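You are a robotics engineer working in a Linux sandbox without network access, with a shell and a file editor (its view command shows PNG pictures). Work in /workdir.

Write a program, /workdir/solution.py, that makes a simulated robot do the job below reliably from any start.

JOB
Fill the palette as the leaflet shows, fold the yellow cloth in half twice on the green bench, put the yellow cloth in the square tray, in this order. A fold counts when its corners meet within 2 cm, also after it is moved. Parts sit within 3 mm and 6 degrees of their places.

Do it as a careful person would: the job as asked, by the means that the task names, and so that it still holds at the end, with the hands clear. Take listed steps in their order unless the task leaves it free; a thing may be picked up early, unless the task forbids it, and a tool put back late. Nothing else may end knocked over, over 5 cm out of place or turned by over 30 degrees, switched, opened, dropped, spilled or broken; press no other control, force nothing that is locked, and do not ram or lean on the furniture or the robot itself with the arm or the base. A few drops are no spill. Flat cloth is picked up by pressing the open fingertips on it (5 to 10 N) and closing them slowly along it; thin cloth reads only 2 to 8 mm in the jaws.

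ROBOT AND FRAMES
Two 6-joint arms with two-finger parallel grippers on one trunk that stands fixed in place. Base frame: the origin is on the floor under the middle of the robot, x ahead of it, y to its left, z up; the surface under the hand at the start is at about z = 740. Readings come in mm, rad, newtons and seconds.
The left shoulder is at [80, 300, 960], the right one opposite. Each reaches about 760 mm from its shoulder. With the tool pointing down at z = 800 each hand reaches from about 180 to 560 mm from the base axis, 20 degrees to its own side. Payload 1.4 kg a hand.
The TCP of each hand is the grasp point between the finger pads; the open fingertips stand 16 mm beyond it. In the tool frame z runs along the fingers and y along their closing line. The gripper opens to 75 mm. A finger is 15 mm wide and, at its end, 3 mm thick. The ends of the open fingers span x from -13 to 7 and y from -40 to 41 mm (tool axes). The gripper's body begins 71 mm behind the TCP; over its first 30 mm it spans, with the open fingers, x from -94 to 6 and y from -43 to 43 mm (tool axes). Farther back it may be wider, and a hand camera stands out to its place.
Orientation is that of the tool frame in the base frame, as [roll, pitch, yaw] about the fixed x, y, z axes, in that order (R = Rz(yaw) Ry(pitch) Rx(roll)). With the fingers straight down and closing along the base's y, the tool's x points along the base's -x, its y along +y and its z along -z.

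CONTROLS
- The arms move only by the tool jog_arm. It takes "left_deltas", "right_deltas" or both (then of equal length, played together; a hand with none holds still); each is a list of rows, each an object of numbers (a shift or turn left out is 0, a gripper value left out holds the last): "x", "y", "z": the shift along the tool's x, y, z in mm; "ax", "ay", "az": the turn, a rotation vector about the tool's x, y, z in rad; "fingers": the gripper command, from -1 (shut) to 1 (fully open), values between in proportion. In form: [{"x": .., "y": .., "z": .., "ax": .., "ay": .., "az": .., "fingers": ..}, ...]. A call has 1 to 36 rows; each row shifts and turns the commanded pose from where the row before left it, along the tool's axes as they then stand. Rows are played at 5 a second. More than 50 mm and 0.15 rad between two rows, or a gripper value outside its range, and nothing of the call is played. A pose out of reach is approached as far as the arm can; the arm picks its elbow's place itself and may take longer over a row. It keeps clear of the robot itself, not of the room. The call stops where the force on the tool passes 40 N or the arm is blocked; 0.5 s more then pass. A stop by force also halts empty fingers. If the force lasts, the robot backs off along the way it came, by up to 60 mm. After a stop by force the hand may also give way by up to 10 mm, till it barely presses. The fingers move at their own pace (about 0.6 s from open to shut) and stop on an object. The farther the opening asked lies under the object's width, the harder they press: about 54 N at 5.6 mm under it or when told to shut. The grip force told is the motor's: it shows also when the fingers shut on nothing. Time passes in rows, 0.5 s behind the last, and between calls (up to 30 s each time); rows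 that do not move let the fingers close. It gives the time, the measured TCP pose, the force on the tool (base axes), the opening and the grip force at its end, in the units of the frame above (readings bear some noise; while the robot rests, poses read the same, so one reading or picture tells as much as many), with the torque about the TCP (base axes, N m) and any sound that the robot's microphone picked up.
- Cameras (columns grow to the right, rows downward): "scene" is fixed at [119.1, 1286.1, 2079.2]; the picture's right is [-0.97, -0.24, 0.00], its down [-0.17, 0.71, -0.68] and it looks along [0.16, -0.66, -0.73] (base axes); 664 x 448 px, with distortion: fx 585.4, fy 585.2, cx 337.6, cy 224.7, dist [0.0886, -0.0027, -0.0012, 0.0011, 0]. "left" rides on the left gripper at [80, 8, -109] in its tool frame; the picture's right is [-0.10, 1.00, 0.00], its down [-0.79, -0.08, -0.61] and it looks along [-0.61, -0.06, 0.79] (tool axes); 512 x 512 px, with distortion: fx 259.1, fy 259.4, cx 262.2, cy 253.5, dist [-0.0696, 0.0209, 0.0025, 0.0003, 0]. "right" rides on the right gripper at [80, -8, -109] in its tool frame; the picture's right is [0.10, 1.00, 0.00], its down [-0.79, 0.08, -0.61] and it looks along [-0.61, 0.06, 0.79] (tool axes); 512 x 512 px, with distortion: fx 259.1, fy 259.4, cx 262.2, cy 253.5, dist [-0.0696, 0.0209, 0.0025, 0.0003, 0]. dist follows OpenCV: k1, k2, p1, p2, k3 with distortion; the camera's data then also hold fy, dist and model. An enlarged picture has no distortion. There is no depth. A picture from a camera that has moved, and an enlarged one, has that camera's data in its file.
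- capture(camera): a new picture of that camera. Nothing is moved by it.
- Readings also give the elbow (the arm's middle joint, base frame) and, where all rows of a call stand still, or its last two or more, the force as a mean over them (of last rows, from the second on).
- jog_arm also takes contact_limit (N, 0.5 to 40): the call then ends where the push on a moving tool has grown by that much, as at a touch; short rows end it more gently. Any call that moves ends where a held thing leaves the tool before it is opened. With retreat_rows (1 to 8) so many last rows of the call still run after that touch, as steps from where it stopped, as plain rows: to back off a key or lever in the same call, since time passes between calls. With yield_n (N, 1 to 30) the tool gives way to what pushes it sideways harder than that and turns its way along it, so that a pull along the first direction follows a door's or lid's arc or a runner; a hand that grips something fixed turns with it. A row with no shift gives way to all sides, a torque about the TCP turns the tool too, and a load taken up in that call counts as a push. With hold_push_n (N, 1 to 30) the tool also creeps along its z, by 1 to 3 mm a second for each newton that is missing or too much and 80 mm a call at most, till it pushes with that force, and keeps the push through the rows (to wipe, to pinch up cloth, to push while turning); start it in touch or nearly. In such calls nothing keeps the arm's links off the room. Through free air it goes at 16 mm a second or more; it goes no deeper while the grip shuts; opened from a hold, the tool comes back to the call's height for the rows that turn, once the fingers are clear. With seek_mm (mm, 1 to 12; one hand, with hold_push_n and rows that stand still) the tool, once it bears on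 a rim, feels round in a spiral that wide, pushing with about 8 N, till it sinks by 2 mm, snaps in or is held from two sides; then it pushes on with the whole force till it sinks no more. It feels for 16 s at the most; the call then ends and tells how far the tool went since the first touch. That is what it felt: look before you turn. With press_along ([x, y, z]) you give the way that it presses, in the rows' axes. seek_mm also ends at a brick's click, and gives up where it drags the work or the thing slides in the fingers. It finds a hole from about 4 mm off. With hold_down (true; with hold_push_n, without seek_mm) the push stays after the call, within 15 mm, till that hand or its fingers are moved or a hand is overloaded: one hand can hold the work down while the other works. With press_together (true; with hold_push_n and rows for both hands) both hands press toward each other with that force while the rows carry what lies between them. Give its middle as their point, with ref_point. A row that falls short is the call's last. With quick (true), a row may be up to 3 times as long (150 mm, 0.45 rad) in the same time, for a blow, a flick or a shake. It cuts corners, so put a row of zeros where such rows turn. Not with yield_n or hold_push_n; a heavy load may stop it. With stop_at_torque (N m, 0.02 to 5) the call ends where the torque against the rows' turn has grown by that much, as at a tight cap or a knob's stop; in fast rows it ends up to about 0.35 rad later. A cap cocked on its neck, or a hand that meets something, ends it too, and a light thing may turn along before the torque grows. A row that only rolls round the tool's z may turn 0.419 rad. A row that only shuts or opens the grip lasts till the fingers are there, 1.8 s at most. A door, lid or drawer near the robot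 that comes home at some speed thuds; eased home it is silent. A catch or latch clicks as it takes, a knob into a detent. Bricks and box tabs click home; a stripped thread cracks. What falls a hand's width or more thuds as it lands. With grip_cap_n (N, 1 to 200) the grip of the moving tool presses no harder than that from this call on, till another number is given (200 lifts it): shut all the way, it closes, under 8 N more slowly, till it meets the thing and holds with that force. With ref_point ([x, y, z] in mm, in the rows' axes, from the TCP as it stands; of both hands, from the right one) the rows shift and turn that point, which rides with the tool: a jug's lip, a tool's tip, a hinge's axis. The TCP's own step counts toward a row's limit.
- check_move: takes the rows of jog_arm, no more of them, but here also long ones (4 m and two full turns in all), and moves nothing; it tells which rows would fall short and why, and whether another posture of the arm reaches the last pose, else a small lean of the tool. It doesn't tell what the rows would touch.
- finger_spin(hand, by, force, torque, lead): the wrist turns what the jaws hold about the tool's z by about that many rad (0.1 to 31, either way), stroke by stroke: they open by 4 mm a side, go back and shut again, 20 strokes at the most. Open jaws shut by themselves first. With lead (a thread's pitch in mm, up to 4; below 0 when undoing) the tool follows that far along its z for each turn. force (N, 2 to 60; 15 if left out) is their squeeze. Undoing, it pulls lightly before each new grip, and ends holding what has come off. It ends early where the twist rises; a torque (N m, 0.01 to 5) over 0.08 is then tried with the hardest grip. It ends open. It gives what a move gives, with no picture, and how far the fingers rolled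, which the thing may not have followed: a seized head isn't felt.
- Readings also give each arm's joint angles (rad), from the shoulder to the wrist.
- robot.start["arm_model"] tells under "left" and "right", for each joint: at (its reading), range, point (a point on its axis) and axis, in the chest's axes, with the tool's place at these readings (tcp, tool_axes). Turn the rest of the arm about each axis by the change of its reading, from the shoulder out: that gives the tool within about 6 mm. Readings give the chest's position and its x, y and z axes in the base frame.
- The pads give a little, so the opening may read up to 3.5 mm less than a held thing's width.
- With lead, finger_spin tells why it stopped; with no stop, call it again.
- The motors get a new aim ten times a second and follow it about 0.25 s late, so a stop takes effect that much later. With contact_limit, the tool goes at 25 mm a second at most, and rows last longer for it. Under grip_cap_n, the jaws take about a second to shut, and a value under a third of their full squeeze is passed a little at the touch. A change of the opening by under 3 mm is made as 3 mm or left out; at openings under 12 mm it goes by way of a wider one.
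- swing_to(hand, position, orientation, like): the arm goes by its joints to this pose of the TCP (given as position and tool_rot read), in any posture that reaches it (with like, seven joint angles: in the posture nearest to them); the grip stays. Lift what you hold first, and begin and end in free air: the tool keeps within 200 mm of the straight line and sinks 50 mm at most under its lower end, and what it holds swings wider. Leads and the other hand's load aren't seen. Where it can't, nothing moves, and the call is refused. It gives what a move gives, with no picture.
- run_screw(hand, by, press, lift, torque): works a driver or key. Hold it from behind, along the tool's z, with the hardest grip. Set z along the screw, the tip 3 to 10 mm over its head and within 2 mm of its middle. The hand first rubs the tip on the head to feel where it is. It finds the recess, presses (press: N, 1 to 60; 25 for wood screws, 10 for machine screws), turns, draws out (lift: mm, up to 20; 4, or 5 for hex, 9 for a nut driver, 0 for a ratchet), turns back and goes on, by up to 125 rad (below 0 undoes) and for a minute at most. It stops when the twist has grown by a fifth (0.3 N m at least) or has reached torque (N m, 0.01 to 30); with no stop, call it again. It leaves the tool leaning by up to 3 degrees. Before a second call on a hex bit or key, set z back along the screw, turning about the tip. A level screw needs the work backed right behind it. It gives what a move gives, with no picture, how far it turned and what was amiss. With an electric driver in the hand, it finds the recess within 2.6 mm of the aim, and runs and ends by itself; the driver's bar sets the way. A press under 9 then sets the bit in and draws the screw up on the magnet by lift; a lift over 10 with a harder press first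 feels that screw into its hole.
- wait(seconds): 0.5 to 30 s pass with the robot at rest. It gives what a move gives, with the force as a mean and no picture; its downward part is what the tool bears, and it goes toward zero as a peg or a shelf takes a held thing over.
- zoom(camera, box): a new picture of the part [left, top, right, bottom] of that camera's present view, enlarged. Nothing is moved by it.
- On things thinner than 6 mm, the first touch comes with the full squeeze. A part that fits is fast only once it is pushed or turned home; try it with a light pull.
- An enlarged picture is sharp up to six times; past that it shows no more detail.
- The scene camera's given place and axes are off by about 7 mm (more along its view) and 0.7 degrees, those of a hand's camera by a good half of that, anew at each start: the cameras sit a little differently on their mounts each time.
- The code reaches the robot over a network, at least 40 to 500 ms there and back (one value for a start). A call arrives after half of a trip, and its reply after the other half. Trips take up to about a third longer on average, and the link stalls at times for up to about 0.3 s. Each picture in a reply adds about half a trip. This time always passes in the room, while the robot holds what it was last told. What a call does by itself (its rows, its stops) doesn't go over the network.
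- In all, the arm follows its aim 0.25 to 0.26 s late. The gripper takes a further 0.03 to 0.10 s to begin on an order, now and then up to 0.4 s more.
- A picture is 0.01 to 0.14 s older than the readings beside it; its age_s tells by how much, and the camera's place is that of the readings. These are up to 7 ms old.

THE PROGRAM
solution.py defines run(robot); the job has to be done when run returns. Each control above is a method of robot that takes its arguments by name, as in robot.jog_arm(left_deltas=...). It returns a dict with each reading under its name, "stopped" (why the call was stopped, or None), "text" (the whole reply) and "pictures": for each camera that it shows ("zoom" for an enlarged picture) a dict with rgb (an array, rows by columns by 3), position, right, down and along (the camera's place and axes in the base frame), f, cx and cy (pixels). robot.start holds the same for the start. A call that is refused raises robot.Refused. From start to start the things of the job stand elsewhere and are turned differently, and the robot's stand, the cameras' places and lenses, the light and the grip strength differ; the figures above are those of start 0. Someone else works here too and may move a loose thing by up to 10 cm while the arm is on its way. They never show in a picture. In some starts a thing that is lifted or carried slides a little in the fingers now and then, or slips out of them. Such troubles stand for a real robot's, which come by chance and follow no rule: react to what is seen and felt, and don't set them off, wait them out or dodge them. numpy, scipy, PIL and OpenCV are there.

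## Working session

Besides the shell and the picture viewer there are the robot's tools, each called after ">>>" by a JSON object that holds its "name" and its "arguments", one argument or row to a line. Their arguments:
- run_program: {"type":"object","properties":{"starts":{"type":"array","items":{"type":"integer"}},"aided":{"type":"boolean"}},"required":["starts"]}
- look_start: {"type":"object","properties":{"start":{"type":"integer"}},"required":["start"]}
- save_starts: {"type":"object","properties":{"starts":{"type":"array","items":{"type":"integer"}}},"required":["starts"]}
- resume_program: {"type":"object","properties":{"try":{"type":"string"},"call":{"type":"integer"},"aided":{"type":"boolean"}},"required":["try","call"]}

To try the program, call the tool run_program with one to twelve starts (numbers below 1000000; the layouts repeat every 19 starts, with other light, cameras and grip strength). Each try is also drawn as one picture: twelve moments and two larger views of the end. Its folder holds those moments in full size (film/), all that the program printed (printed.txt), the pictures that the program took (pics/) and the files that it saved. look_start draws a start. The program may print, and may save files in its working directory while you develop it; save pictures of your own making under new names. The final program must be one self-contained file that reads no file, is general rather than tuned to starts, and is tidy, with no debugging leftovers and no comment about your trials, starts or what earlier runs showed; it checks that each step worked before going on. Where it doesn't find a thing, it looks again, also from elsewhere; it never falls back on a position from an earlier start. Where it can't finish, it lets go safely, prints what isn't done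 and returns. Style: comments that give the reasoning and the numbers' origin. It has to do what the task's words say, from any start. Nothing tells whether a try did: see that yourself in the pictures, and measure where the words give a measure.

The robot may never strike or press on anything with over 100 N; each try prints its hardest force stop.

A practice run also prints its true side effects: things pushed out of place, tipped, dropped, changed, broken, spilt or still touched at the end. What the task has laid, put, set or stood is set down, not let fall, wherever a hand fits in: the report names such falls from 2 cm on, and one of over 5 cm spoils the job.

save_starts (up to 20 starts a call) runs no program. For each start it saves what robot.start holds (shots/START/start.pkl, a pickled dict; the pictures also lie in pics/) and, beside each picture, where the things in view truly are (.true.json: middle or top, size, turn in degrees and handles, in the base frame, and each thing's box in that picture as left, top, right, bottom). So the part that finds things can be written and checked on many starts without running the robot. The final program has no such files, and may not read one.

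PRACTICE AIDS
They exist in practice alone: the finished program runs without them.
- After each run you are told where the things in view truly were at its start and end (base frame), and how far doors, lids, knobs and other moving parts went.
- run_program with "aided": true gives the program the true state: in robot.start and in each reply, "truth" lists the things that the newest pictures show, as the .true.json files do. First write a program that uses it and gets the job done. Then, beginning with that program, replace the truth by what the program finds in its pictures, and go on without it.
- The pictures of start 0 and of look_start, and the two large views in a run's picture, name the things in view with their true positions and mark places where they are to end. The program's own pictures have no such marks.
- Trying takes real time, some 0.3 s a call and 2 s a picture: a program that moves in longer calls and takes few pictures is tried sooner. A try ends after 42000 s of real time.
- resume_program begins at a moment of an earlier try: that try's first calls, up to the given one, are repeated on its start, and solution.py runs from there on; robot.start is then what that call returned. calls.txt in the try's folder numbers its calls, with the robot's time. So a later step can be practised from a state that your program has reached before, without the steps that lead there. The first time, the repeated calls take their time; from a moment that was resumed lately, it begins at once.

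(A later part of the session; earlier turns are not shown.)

```bash
cd /workdir && cat src/35_bench.py && cat src/90_run.py
```

```text
# ------------------------------------------------------------------ the bench

# Under white light the bench has a hue of 85 to 110 degrees and a saturation near 0.18; board
# and tray have 30 to 35 and 0.4 to 0.55, the cloth 37 to 50 (60 in a glare) and 0.6 or more.
TIPS = np.array([1.0, 0.0, 16.0])  # the middle of the fingertips' ends, in tool axes


def hue_and_saturation(colour):
    hsv = cv2.cvtColor(np.asarray(colour, np.float32).reshape(-1, 1, 3), cv2.COLOR_RGB2HSV).reshape(np.shape(colour))
    return hsv[..., 0], hsv[..., 1]


def materials(view):
    """Masks of the bench's green, of wood and of the cloth's yellow."""
    hue, saturation = hue_and_saturation(blur(view.colour, 0.7))
    clear = view.clear_of_hand()
    green = (hue > 62) & (hue < 135) & (saturation > 0.085) & (saturation < 0.32)
    yellow = (hue < 64) & (saturation > np.interp(hue, [33, 38, 50], [1.0, 0.55, 0.38]))
    wood = (hue > 27) & (hue < 42) & (saturation > 0.25) & (saturation < 0.66) & ~yellow
    return green & clear, wood & clear, yellow & clear


def depth_inside(mask, cell):
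    """How far (mm) each cell of a mask lies from its edge."""
    return cv2.distanceTransform(mask.astype(np.uint8), cv2.DIST_L2, cv2.DIST_MASK_PRECISE) * cell


def largest_part(mask):
    labels, count = ndimage.label(mask)
    return labels == np.bincount(labels.ravel(), minlength=2)[1:].argmax() + 1


def on_tips(point, R):
    """The TCP pose that puts the fingertips at a point."""
    return pose(point - R @ TIPS, R)


def tips_of(T):
    return apply(T, TIPS)


class Bench:
    """Maps of the bench, from pictures that both hands take from high above it."""

    grid = Grid((100, -600), (860, 760), 3.0)

    def __init__(self, views, palette):
        self.views, grid = views, self.grid
        votes = np.zeros((5,) + grid.shape)
        for view in views:
            green, wood, yellow = materials(view)
            # At half a pan's height, a cell is free air if bench or board shows behind it.
            for index, (mask, height) in enumerate([(green, 0), (wood, 9), (yellow, 5), (green | wood, 14), (view.clear_of_hand(), 14)]):
                votes[index] += view.from_above(mask, grid, BENCH + height)
        green, self.wood, yellow, free = votes[:4] > 0.5 * np.maximum(votes[4], 1)
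        self.bare = ndimage.binary_opening(votes[0] > 0.5, iterations=2)
        self.cloth = largest_part(ndimage.binary_opening(yellow, iterations=2))
        self.to_cloth = depth_inside(~self.cloth, grid.cell)
        points = grid.points(PALETTE_TOP)
        local = apply(inverse(palette), points)
        self.palette = within(local[..., 0], local[..., 1], np.add(PALETTE_HALF, 4))
        x, y = points[..., 0], points[..., 1]
        self.near = np.percentile(np.where(green, x, np.inf).min(1)[green.any(1)], 30)
        self.right_end = np.percentile(np.where(green, y, np.inf).min(0)[green.any(0)], 30)
        # All else that stands there is either large, as the leaflet and the shelves are, or may be a pan.
        standing = ~free & ~self.palette & (self.to_cloth > 6)
        solid = depth_inside(depth_inside(~standing, grid.cell) < 7, grid.cell) > 40
        self.large = depth_inside(~solid, grid.cell) < 36
        self.small = standing & ~self.large & (x > self.near)
        self.far = ndimage.minimum_filter1d(np.where(self.large & (x > 450), x, x.max()).min(1), 11)

    def has_room(self, points):
        """Whether points are clear of what stands at the back; the leaflet leans back by 0.73 mm a mm."""
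        far = np.interp(points[:, 1], self.grid.low[1] + np.arange(len(self.far)) * self.grid.cell, self.far)
        return np.all(points[:, 0] < far + 0.6 * (points[:, 2] - BENCH))

    def allows(self, arm, T, floor=BENCH + 30, margin=0.05, opening=JAW):
        """Whether the arm reaches T, with the hand's body above `floor` and all of the hand in free room."""
        body = apply(T, hand_points(opening)[4:])
        return body[:, 2].min() > floor and hand_is_clear(arm, T, BENCH - 25, margin, opening) and self.has_room(body)


def survey(rig, palette):
    """Looks over the whole bench with both hands, near to far, and parks them."""
    views = []
    rig.move_both({arm: [above(arm)] for arm in rig.arms}, opening=JAW)
    for x, z, lean in ((250, 1020, 0.0), (380, 1000, 0.15), (460, 1020, 0.42)):
        rig.move_both({arm: [pose([x, y, z], hand_down(0, lean))] for arm, y in zip(rig.arms, (330, -180))})
        views += [rig.look(arm) for arm in rig.arms]
    rig.move(rig.right, parked(rig.right))
    return Bench(views, palette)


def above(arm, height=BENCH + 130, T=None):
    """A pose, or the present one, raised till the fingertips are at a height; far out it also draws back."""
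    low = arm.goal if T is None else T
    T = shifted(low, UP * max(0, height - tips_of(low)[2]))
    while arm.slack(T) < 0.02 and norm(T[:2, 3] - arm.base[:2]) > 300:
        T = shifted(T, -5 * level(heading(T[:3, 3] - arm.base)))
    return T if arm.slack(T) >= 0 else arm.within_reach(low)


def draw_back(rig):
    """Raises both hands, and takes those that are near the middle out toward their own sides."""
    rig.move_both({arm: [above(arm, BENCH + 100)] for arm in rig.arms})
    rig.move_both({arm: [above(arm, BENCH + 130, shifted(arm.goal, [0, arm.side * max(0, 200 - arm.side * arm.goal[1, 3]), 0]))] for arm in rig.arms})


def step_aside(rig, arm, by):
    """After a mishap: lifts a hand off what it is at and takes it toward its own side, as far as it gets."""
    arm.aim = arm.read
    for shift in ([0, arm.side * 8, 45], [0, arm.side * by, 30]):
        rig.play({arm: [arm.within_reach(shifted(arm.pose, shift))]}, step=25)


def hover(rig, bench, arm, point, distance, turn=0.0):
    """Brings a hand's camera to look at a point from as steeply above as it gets; tells whether it could."""
    outward = heading(point - arm.base)
    for lean in np.arange(0, 0.9, 0.08):
        for yaw in (turn, turn + 0.9, turn - 0.9, 1.7, -1.7):
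            T = camera_on(arm, hand_down(outward + yaw, lean, outward), point, distance, (0, -0.55))
            if tips_of(T)[2] > BENCH + 70 and bench.allows(arm, T, BENCH + 90, 0.08):
                rig.move(arm, above(arm, min(tips_of(T)[2], BENCH + 100)), T)
                return True
    return False


def leaning(arm, tips, yaw, margin=0.08):
    """The fingertips at a point, the hand turned to `yaw` and leant outward no more than the reach needs."""
    for lean in np.arange(0, 1.5, 0.05):
        T = on_tips(tips, hand_down(yaw, lean, heading(tips - arm.base)))
        if arm.slack(T) > margin:
            return T
    raise Disturbed("a point is out of reach")


def yaw_of(T):
    return heading(np.cross(T[:3, 1], UP))


def stances(bench, arm, tips, across):
    """The poses with the fingertips on a point and the jaws closing along a heading, each with its cost."""
    for yaw in (across - np.pi / 2, across + np.pi / 2):
        for lean in np.arange(-0.49, 0.71, 0.07):
            T = on_tips(tips, hand_down(yaw, lean))
            if bench.allows(arm, T, BENCH + 25, 0.07) and arm.slack(shifted(T, UP * 35)) > 0.02:
                yield abs(lean) + 0.2 * abs(arm.joints(T)[5]), T


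def stance(bench, arm, tips, across):
    return min(stances(bench, arm, tips, across), key=lambda each: each[0], default=(0, None))[1]


def eased(arm, T):
    """A stance, leant about its closing line till the arm has room to press and to lift there."""
    for lean in sorted(np.arange(-6, 7) * 0.05, key=abs):
        leant = on_tips(tips_of(T), T[:3, :3] @ rot_y(lean))
        if min(arm.slack(shifted(leant, UP * up)) for up in (-5, 25)) > 0.04:
            return leant
    raise Disturbed("a point is out of reach")


def pitched(T, way, angle):
    """A pose turned about its fingertips, so that the hand leans toward a level direction."""
    return on_tips(tips_of(T), rot(np.cross(UP, way) * angle) @ T[:3, :3])


def tilt_for(step, opening):
    """The tilt at which one fingertip stands `step` mm lower than the other; by 0.17 rad the cloth is caught."""
    return np.clip(np.arctan2(step, opening + 3), -0.06, 0.17)


def bearing(arm, T, force):
    """The pose to command, so that the soft joints hold the hand at T while its fingertips bear on something with a force."""
    q = arm.motors_for(T)
    levers = np.array([tips_of(arm.forward(q + turn)) - tips_of(arm.forward(q)) for turn in np.eye(6) * 1e-4]) / 1e-4
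    return arm.true_of(arm.forward(q + levers @ force / 1000 / STIFFNESS))


def pinch(rig, arm, T, opening, force, way=None, step=0.0, lead=None):
    """Presses the open fingertips on cloth from close above, and shuts them slowly along it.

    A level hand takes only the top layer. To take all layers at a rim that is `step` mm thick, the
    outer finger is kept that much lower, on the bench, and ploughs `way` toward the inner one.
    """
    way = level(heading(T[:3, 1])) if way is None else way
    T = pitched(T, -way, tilt_for(step, opening))
    rig.move(arm, shifted(T, UP * 10), step=20, opening=opening)
    rig.settle({arm: shifted(T, UP * 10)}, 1.5, 3)
    rig.play({arm: [shifted(T, -UP * 2)]}, step=6)
    # A command that only goes down would also push the hand some 20 mm away from its shoulder.
    push = 0 * UP if lead is None else way * lead - UP * force * 0.85
    if lead is not None:
        rig.play({arm: [bearing(arm, T, push)]}, step=6, loaded=True)
    down, forward, axis = np.array([-UP, way * (step != 0), np.cross(way, UP)]) @ T[:3, :3]

    def press(widths, turns):
        rows = [row(forward * go / 2, axis * turn, width) for width, turn, go in zip(widths, turns, -np.diff(widths, prepend=widths[0]))]
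        return rig.send({arm: rows}, hold_push_n=force, press_along=down.tolist(), ref_point=TIPS.tolist())

    press([opening] * (7 if lead is None else 4), [0] * 7)  # the soft joints take two seconds to build up the push, and tilt the hand as they do
    down_at = arm.pose
    for _ in range(3):
        widths = [opening, *np.linspace(opening, 0, int(opening / 4) + 1), 0]  # the jaws mangle steps under 3 mm
        tilt = np.arcsin(arm.pose[2, 1] * np.sign(arm.pose[:3, 1] @ way))
        stopped = press(widths, np.diff([tilt] + [tilt_for(step, width) for width in widths]))
        # The robot takes a ridge that shifts in the jaws for a thing that it has lost, and stops.
        if "left the tool" not in (stopped or ""):
            break
        opening = arm.width
    arm.opening, arm.aim = 0, arm.read_of(bearing(arm, arm.pose, push))
    return down_at


def iron(rig, bench, arm, rim, way):
    """Strokes the top layer flat along `way` and out over a rim: the hind finger holds the cloth while the jaws open."""
    widths, force = np.linspace(14, JAW, 13), 6.0
    T = stance(bench, arm, rim + way * (12 - JAW / 2), heading(way))
    if T is None:
        raise Disturbed("the cloth's rim is out of reach")
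    # The stroke tilts the hand by 0.05 rad onto the front finger; if that bears the more, it drags all of the cloth along.
    T = pitched(shifted(T, -way * np.ptp(widths) / 2), -way, 0.06)
    rig.move(arm, above(arm, rim[2] + 45), above(arm, rim[2] + 45, T), shifted(T, UP * 16), opening=widths[0])
    rig.settle({arm: shifted(T, UP * 16)}, 2, 2)
    rig.play({arm: [T]}, step=6)
    rig.play({arm: [bearing(arm, shifted(T, UP * 2), -UP * force * 0.85)]}, step=6, loaded=True)
    down, forward, axis = np.array([-UP, way, np.cross(way, UP)]) @ T[:3, :3]
    for part in ([widths[0]] * 4, [*widths, JAW]):
        a = arm.pose  #dev
        rows = [row(forward * go / 2, axis * 0.03 * go / np.ptp(widths), width) for width, go in zip(part, np.diff(part, prepend=part[0]))]
        rig.send({arm: rows}, hold_push_n=force, press_along=down.tolist(), ref_point=TIPS.tolist())
    tl = lambda P: round(float(np.arcsin(P[2, 1] * np.sign(P[:3, 1] @ way))), 3); note('  IRON', arm.name, tl(a), tl(arm.pose), 'down', tips_of(a) - tips_of(T), 'slid', tips_of(arm.pose) - tips_of(a), 'lean', round(np.arccos(-T[2, 2]), 2)); report('   swept')  #dev
    arm.opening, arm.aim = JAW, arm.read_of(bearing(arm, arm.pose, -UP * force * 0.85))
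    rig.play({arm: [above(arm, tips_of(arm.pose)[2] + 12, arm.pose)]}, step=10)
    rig.move(arm, above(arm, rim[2] + 55, arm.pose))


def draw_cloth_aside(rig, bench, height):
    """Takes the cloth where it is widest, and draws it to a bare place away from the pans."""
    grid, points = bench.grid, bench.grid.points(BENCH)
    middle = points[np.unravel_index(depth_inside(bench.cloth, grid.cell).argmax(), grid.shape)]
    taken = depth_inside(bench.bare | (bench.to_cloth < 12), grid.cell) < 12
    # A hidden pan most likely lies under the cloth's side that is toward the palette.
    cost = 2.0 * taken + (bench.to_cloth < 35) * np.clip(0.3 + (points[..., 1] - middle[1]) / 100, 0, 1.5)
    moves = []
    for by in (length * level(angle) for length in (70, 100, 130) for angle in np.arange(0, 2 * np.pi, 0.25)):
        for arm in rig.arms:
            if norm((middle + by - arm.base)[:2]) < 540 and 270 < (middle + by)[0] < 510:
                moves.append((grid.sample(cost, points[bench.cloth] + by).mean() + norm(middle - arm.base) / 5000, arm, by))
    _, arm, by = min(moves, key=lambda move: move[0], default=(0, None, None))
    T = arm and stance(bench, arm, middle, heading(cv2.PCACompute(points[bench.cloth], None)[1][0]) + np.pi / 2)
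    if T is None:
        raise Disturbed("the hand can't get at the cloth")
    note('aside', arm.name, middle, by)  #dev
    rig.move(rig.other(arm), above(rig.other(arm)), parked(rig.other(arm)))
    rig.move(arm, above(arm), above(arm, BENCH + 90, T), opening=55)
    pinch(rig, arm, T, 55, 5.0)
    rig.play({arm: [leaning(arm, middle + share * by + UP * z, yaw_of(T)) for share, z in ((0, height), (1, height), (1, 12))]}, step=25)
    rig.fingers([arm], 55)
    rig.move(arm, above(arm), parked(arm))


# ------------------------------------------------------------------ the job

FILL, FOLD_TWICE, INTO_TRAY, TIDY_UP = "fill the palette", "fold the cloth twice", "put the cloth in the tray", "put tray and palette back"


def free_hands(rig):
    for arm in rig.arms:
        rig.fingers([arm], max(arm.opening, 30))
        step_aside(rig, arm, 50)


def insist(rig, step, *arguments):
    """Takes a step that looks for itself, up to three times."""
    for _ in range(2):
        try:
            return step(*arguments)
        except Disturbed as error:
            print(f"Looking again: {error}.")
            trouble(error)  #dev
            free_hands(rig)
    return step(*arguments)


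def do_job(rig, to_do):
    """Takes the steps in their order, and strikes each off the list once it is seen to be done."""
    filler = Filler(rig, insist(rig, calibrate, rig))
    filler.fill()
    to_do.remove(FILL)

    # Where the palette's end lies in the cloth's place, it is pushed aside for the while.
    home = filler.palette[1, 3]
    end = apply(filler.palette, PALETTE_CORNERS)[:, 1].min()
    insist(rig, filler.slide_palette, home + max(0, RIGHTMOST + SIDE / 2 + ROOM + 4 - end))
    folder = Folder(rig, filler.palette)
    try:
        insist(rig, folder.plan_room)
        folder.fold_into_tray()
        to_do.remove(INTO_TRAY)
        if folder.gap < 20:
            to_do.remove(FOLD_TWICE)
    finally:
        TAG[0] = 'home'  #dev
        if folder.tray_home is not None:
            insist(rig, folder.move_tray, folder.tray_home, 20, 0.2)
        insist(rig, filler.slide_palette, home)
        to_do.remove(TIDY_UP)

    # The cloth may have brushed a pan out of its well.
    insist(rig, filler.check_palette)
    if len(filler.seated) < len(STEPS):
        to_do.append(FILL)
        filler.fill()
        to_do.remove(FILL)


def run(robot):
    rig, to_do = Rig(robot), [FILL, FOLD_TWICE, INTO_TRAY, TIDY_UP]
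    try:
        do_job(rig, to_do)
    except (GiveUp, Disturbed, robot.Refused) as error:
        trouble(error)  #dev
        print(f"Stopped: {error}.")
    print(f"Not done: {', '.join(to_do)}." if to_do else "The job is done.")
    free_hands(rig)
```

```bash
cd /workdir && sed -n 243,545p src/70_fold.py
```

```text
    def let_go(self, arms, opening=30):
        self.rig.fingers(arms, opening, 2)
        self.rig.move_both({arm: [above(arm, tips_of(arm.pose)[2] + 45, arm.pose)] for arm in arms}, step=20)

    def put_down(self):
        """After a mishap: lowers what the hands still hold onto the middle of the bench, and lets go of it."""
        rig = self.rig
        holding = [arm for arm in rig.arms if arm.opening == 0 and arm.width > 0.3 and tips_of(arm.pose)[2] > BENCH + 60]
        if holding:
            half = np.clip(self.span() / 2, 120, 135) if len(holding) == 2 else 0
            if len(holding) == 1:
                rig.fingers([rig.other(holding[0])], 30, 2)
                step_aside(rig, rig.other(holding[0]), 150)
            rig.play({arm: [arm.within_reach(leaning(arm, self.place + [x, arm.side * half, up], -arm.side * (np.pi / 2 if half else 0), 0.03))
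                            for x, up in ((-100, 240), (60, 25))] for arm in holding}, step=30)
        rig.fingers(rig.arms, 30, 2)
        for arm in sorted(rig.arms, key=lambda arm: -tips_of(arm.pose)[2]):
            step_aside(rig, arm, 50)

    def span(self):
        return norm(tips_of(self.rig.left.pose) - tips_of(self.rig.right.pose))

    def offset(self):
        """How far the middle of the held edge lies to the left of the point midway between the hands."""
        return sum(arm.side * hold.aside for arm, hold in self.holds.items()) / 2

    def holding(self, arm, tips, along=0.0):
        """A hand's pose with the cloth between it and the other one; the held edge is square to the heading `along`."""
        for more, out in EASINGS:
            T = on_tips(tips, rot_y(-out) @ hand_down(along - arm.side * np.pi / 2, max(self.holds[arm].lean, 0.1) + more))
            if self.bench.allows(arm, T, BENCH + 38, 0.05, 0) and extents(arm, T)[len(PARTINGS) // 2] + arm.side * self.line < -17:
                return T
        raise Disturbed("the cloth's place is out of reach")

    def carry(self, half, *stations, step=25, **options):
        """Both hands go through stations (x, height over the bench), `half` to each side of the line."""
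        self.rig.move_both({arm: [self.holding(arm, np.array([x, self.line + arm.side * half, BENCH + up])) for x, up in stations]
                            for arm in self.rig.arms}, step=step, loaded=True, **options)
        if min(arm.width for arm in self.rig.arms) < 0.3:
            raise Disturbed("the cloth slipped out of a hand")

    def hang(self, x):
        """Lifts the cloth clear of the bench and draws its held edge out; gives half the distance between the hands."""
        rig, holds = self.rig, self.holds.values()
        self.line, self.spot, self.missed = self.place[1] - self.offset(), self.place, []
        # Between two flat corners the edge's length is known, and it needn't be pulled taut.
        most = SIDE / 2 + (3 - np.mean([hold.aside for hold in holds])) * all(hold.end.flat for hold in holds)
        half = np.clip(self.span() / 2 - 8, 80, most)
        middle = np.mean([tips_of(arm.pose) for arm in rig.arms], axis=0)
        rig.move_both({arm: [above(arm, BENCH + 70, arm.pose)] for arm in rig.arms}, step=25)
        self.carry(half, (np.clip(middle[0], 330, 430), 190), (x, SIDE + 5), step=35)
        return self.stretch(half, most, x)

    def stretch(self, half, most, x):
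        """Takes the hands apart till the cloth between them is taut, or till half of their distance is `most`."""
        # The joints give about 1.5 mm a newton, so hands that stay 5 mm behind pull with some 3 N.
        while half - self.span() / 2 < 5.5 and half < most:
            step = min(13, most - half)
            half += step
            self.line -= step * (half > SIDE / 2)  # more than a side is drawn out away from the palette
            self.carry(half, (x, SIDE + 5))
        report('  hang'); note('  half', round(self.span() / 2), round(most), [round(h.aside) for h in self.holds.values()])  #dev
        return min(half, self.span() / 2 + 1)

    # ---- spreading

    def swing(self, half, hem, way, *stations):
        """Swings the hanging cloth down away from the robot (way 1) or toward it, so that it trails out flat behind x = hem."""
        self.carry(half, (hem - way * 30, 310), step=35)
        self.rig.wait(0.5)
        # A hem that touches down steeply or slowly may roll under.
        self.carry(half, *[(hem + way * along, up) for along, up in ((60, 275), *stations)], step=45, quick=True)

    def lay_out(self, half, way):
        """Lays all of the hanging cloth down, and lets go; a far hem is kept within easy reach."""
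        hem = self.place[0] - SIDE / 2 if way > 0 else min(self.place[0] + SIDE / 2, 565)
        self.swing(half, hem, way, (190, 150), (250, 65))
        self.carry(half, (hem + way * 280, 30), step=30)
        report('  laid')  #dev
        self.used = [tips_of(arm.pose) for arm in self.rig.arms]
        self.let_go(self.rig.arms)

    def take_edge(self):
        """If the cloth lies about open, takes its near edge or else its far one by the corners; gives the way to lay it, or None."""
        frame = self.cloth.frame()
        if self.cloth.area < 0.58 * SIDE ** 2:
            return None

        def take_corners(points, way, shortest, longest):
            corners = [self.cloth.corner_near(point, 55) for point in points]
            if not all(corner and corner.doubt < 3 and self.is_fresh(corner.point) for corner in corners):
                return False
            line = corners[1].point - corners[0].point
            inward = {arm: level(heading(line) - way * (np.pi / 2 - arm.side * np.pi / 4)) for arm in self.rig.arms}
            return shortest < norm(line) < longest and self.take({arm: Hold(End(corner.point, inward[arm], 1, True, corner.height), way * arm.side * np.pi / 4)
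                                                                  for arm, corner in zip(self.rig.arms, corners)})

        if take_corners(frame[[3, 0]], -1, SIDE - 20, SIDE + 20):
            return -1
        # Hung from its far corners, the cloth drops what is turned under at its near ones. Every other time, any ends may serve.
        self.far_next = not self.far_next
        return 1 if self.far_next and take_corners(frame[[2, 1]], 1, 255, SIDE + 40) else None

    def spread(self):
        """Takes the cloth by the two ends that promise most."""
        self.rounds += 1
        print(f"Spreading the cloth, which covers {self.cloth.area / SIDE ** 2:.0%} of its size.")
        way = self.take_edge() or next((way for holds, way in self.pairs() if self.take(holds)), None)
        return self.fetch() if way is None else self.hang_and_lay(way)

    def hang_and_lay(self, way):
        """Hangs up the cloth that the hands hold. From clean near corners it is folded, else it is laid out along `way`."""
        clean = way < 0 and all(hold.end.flat and arm.width < ONE_LAYER for arm, hold in self.holds.items())
        x = self.hem if clean else self.place[0] - 100 * way
        half = self.hang(x)
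        # An edge that falls short of its length has a pleat in one of the grips.
        if clean and half + np.mean([hold.aside for hold in self.holds.values()]) > SIDE / 2 - 10 and self.fold_once(half):
            return
        # Opposite corners are laid more than a side apart, so that they aren't taken together again.
        self.lay_out(self.stretch(half, SIDE / 2 + 14, x), way)

    def take_any(self, arm, near):
        """Pinches what lies a little inside the outline, near a place."""
        rig, cloth = self.rig, self.cloth
        depth = depth_inside(cloth.mask, cloth.grid.cell)[cloth.mask]
        for inside, opening in ((40, 46), (27, 40), (48, 50)):
            site = min(cloth.points[depth > min(inside, depth.max() - 5)], key=lambda point: norm(point - near))
            site = at_height(site, self.floor_at(site))
            grips = self.grips_for({arm: Hold(End(site, level(-arm.side * 0.9), 0), aside=0)})
            if grips is None:
                continue
            rig.move(arm, above(arm, BENCH + 80), above(arm, BENCH + 80, grips[arm]), opening=opening)
            pinch(rig, arm, grips[arm], opening, PRESS + 2)
            rig.play({arm: [above(arm, BENCH + 35, arm.pose)]}, step=12)
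            if arm.width > 1.2:
                self.folded = False
                return site
            self.let_go([arm])
        raise Disturbed("the jaws don't catch the cloth")

    def fetch(self):
        """Lifts the cloth out of the tray, or from where two hands can't get at it, and lays it down across its place."""
        rig, place = self.rig, self.place
        arm = rig.left if self.cloth.middle[1] > place[1] - 60 else rig.right
        side = np.array([0, arm.side, 0])
        rig.move(rig.other(arm), above(rig.other(arm)), parked(rig.other(arm)))
        site = self.take_any(arm, self.cloth.frame()[3])
        stations = ((site, 200), (place - side * 50 - [70, 0, 0], 380), (place - [50, 0, 0], 250), (place + side * 120, 30))
        rig.move(arm, *[leaning(arm, at_height(point, BENCH + up), yaw_of(arm.pose)) for point, up in stations], step=35)
        self.used, self.missed, self.spot = [], [], place
        self.let_go([arm])
        report('   trailed'); scene_at(self.rig, self.place + [-50, 0, 60], 600)  #dev

    # ---- the first fold

    def sight_hem(self, guesses, reach):
        """The hem's corners ({arm: point}); None if one isn't there."""
        inward = unit(np.subtract(*guesses.values()))
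        corners = {arm: self.sight_corner(arm, guess, inward * arm.side, np.cross(inward, UP), reach) for arm, guess in guesses.items()}
        return None if any(corner is None for corner in corners.values()) else corners

    def over_hem(self, corners, half, *stations, step=20):
        """Both hands take their corners through stations (how far these are short of the hem's corners, height over the bench)."""
        left, right = self.rig.arms
        along = heading(corners[left] - corners[right]) - np.pi / 2
        middle = (corners[left] + corners[right]) / 2
        paths = {arm: [self.holding(arm, at_height(middle, hold.floor) + rot_z(along) @ [short + FLAP + hold.opening - BITE, arm.side * half - self.offset() + STAGGER, up], along)
                       for short, up in stations] for arm, hold in self.holds.items()}
        self.rig.move_both(paths, step=step)
        return {arm: path[-1] for arm, path in paths.items()}

    def lay_hem(self, half):
        """Lays the lower half of the hanging cloth away from the robot, and comes back over it; gives the hem's corners or None."""
        arms, hem = self.rig.arms, self.hem
        self.swing(half, hem, 1, (160, 155))
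        self.carry(half, (hem + 215, 100), (hem + 185, 112), (hem + 148, 110), step=24)
        report('  back')  #dev
        corners = self.sight_hem({arm: np.array([hem + 5, self.place[1] + arm.side * SIDE / 2, BENCH]) for arm in arms}, 60)
        if corners is None:
            return None
        line = corners[arms[0]] - corners[arms[1]]
        if abs(norm(line) - SIDE) > 18 or abs(line[0]) > 55:
            note('  bad hem', line)  #dev
            return None
        # Cloth doesn't slide on cloth, so the fold has to roll to its place while the upper half is still in the air.
        self.over_hem(corners, half, (60, 98), (40, 74))
        report('  near')  #dev
        return self.sight_hem(corners, 36) or corners

    def let_unroll(self, poses, way):
        """Lets go of borders with the fingers pointing ahead, so that their loops open before their rims touch down."""
        rig = self.rig
        poses = {arm: arm.within_reach(pitched(T, -way, 0.6)) for arm, T in poses.items()}
        rig.move_both({arm: [T] for arm, T in poses.items()}, step=12)
        rig.settle(poses, 2, 2)
        report('  over'); note('   tips', [tips_of(arm.pose) for arm in rig.arms], 'floor', [round(self.holds[a].floor) for a in rig.arms])  #dev
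        # The hind finger stands while the jaws open.
        poses = {arm: arm.within_reach(shifted(T, T[:3, 1] * np.sign(T[:3, 1] @ way) * 18)) for arm, T in poses.items()}
        rig.move_both({arm: [T] for arm, T in poses.items()}, step=18, opening=40)
        poses = {arm: arm.within_reach(shifted(T, -T[:3, 2] * 30)) for arm, T in poses.items()}
        rig.move_both({arm: [T, above(arm, BENCH + 65, T)] for arm, T in poses.items()}, step=15)

    def fold_once(self, half):
        """Lays the lower half of the hanging cloth on the bench and the upper half onto it; tells whether it could."""
        rig = self.rig
        TAG[0] = 'fold1'  #dev
        for _ in range(2):
            corners = self.lay_hem(half)
            if corners:
                break
            self.carry(half, (self.hem + 140, 200), (self.hem + 20, SIDE + 20), step=35)
            rig.wait(1.0)
        else:
            return False
        way = unit(corners[rig.left] - corners[rig.right])
        far = np.cross(way, UP)
        self.let_unroll(self.over_hem(corners, half, (20, 44), (9, 25), (0, 8), step=14), -far)
        report('DROPPED')  #dev
        self.folded, self.rounds, self.spot = True, 0, at_height([self.hem + 75, self.place[1]], BENCH)
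        self.tries[0] += 1
        for arm in rig.arms:
            iron(rig, self.bench, arm, corners[arm] - way * arm.side * 23, -far)
        say('fold1')  #dev
        return True

    # ---- checking a fold, and undoing it

    def corner_on(self, arm):
        """The folded cloth's near corner on a hand's side, and the direction in which it points."""
        way, far = self.cloth.axes()
        return self.cloth.frame()[3 if arm is self.rig.left else 0], unit(way * arm.side - far)

    def see_corners(self, arm, lean):
        """The corners that lie together there, the top one first, as a close look shows them; or None."""
        corner, outward = self.corner_on(arm)
        poses = (above(arm, BENCH + 55, camera_on(arm, hand_down(heading(-outward) + turn, lean), corner, 190, (0, -0.35)))
                 for turn in (0, 0.3, -0.3, 0.6, -0.6, 0.9, -0.9))
        T = next((T for T in poses if self.bench.allows(arm, T, BENCH + 45, 0.04)), None)
        if T is None:
            return None
        self.rig.move(arm, T, opening=JAW)
        return stacked_corners(self.rig.look(arm, corner, 170), corner, outward)

    def make_way(self, arm):
        self.rig.move(arm, above(arm, BENCH + 130, shifted(arm.goal, [0, arm.side * max(0, 330 - arm.side * arm.goal[1, 3]), 0])))

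    def gap_at(self, arm, tuck=0.0):
        """How far apart the corners lie that ought to meet at the folded cloth's near corner on a hand's side.

        One picture is taken from outside and one from above. A kink or a stain may pass for a rim in one, so the better counts.
        Where a corner that falls short may be tucked under, its tip lies `tuck` times as far back as it shows.
        """
        gaps, far = [], self.cloth.axes()[1]
        self.make_way(self.rig.other(arm))
        for lean in (0.28, 0.0):
            points = self.see_corners(arm, lean)
            if points is not None:
                self.top_corner, ray = at_height(points[0], BENCH), unit(points[0] - (arm.pose @ arm.mount)[:3, 3])
                across = points - np.outer(points @ ray, ray)  # a picture doesn't tell how far away they are
                gaps.append(max(norm(across[:, None] - across).max(), tuck * np.ptp(points @ far)))
        note('  GAP', arm.name, np.round(gaps), 'log', len(LOG) - 1); DEV_GAP(gaps)  #dev
        return min(gaps, default=np.inf)

    def stack_gap(self):
        """How far apart the four corners lie. A top corner that falls a little short is often curled up, and is stroked out once."""
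        gap = self.gap_at(self.rig.left)
        if 14.5 < gap < 32 and not self.stroked:
            self.stroked = True
            way, far = self.cloth.axes()
            iron(self.rig, self.bench, self.rig.left, self.top_corner, unit(way - far))
            say('stroke')  #dev
            gap = self.gap_at(self.rig.left)
        return gap

    def top_hold(self, arm, turn, height, spare=0.0):
        """A hold on the top corner of those that a hand's camera looks at; they lie `height` above the floor."""
        corner, outward = self.corner_on(arm)
        points = self.see_corners(arm, 0.28 if self.holds else 0.0)  # leant, the hand stays clear of one that holds the cloth
        top, last = (corner, corner) if points is None else points[:2]
        note('  top', top, 'last', last, points is None, 'log', len(LOG) - 1)  #dev
        top = top if norm(top - last) < 45 else last  # farther in, it is only the end of a wrinkle
        return Hold(End(at_height(last, BENCH), -outward, 1, True, self.floor_at(corner) - BENCH + height), turn).on_top(top, spare)

    def fold_anew(self):
        """Takes the two upper corners of the doubled cloth as they were held for the fold."""
        holds = {}
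        for arm in self.rig.arms:
            self.make_way(self.rig.other(arm))
            holds[arm] = self.top_hold(arm, -arm.side * np.pi / 4, 1.5)
        return self.hang_and_lay(-1) if self.take(holds) else self.fetch()

    def open_up(self):
        """Undoes both folds: takes the two upper corners, which are neighbours, by the edge between them, and lays the cloth out."""
        rig, (way, far) = self.rig, self.cloth.axes()
        left, right = rig.arms
        self.make_way(right)
        hold = self.top_hold(left, np.pi / 4, 4, 4)
        rig.move(left, above(left), parked(left))
        if not self.take({right: hold}):
            return self.fetch()
        # Turned back along the diagonal, the top corner lays bare the next one. The hand leans away, to make room.
        site = tips_of(right.pose) - UP * 22
```

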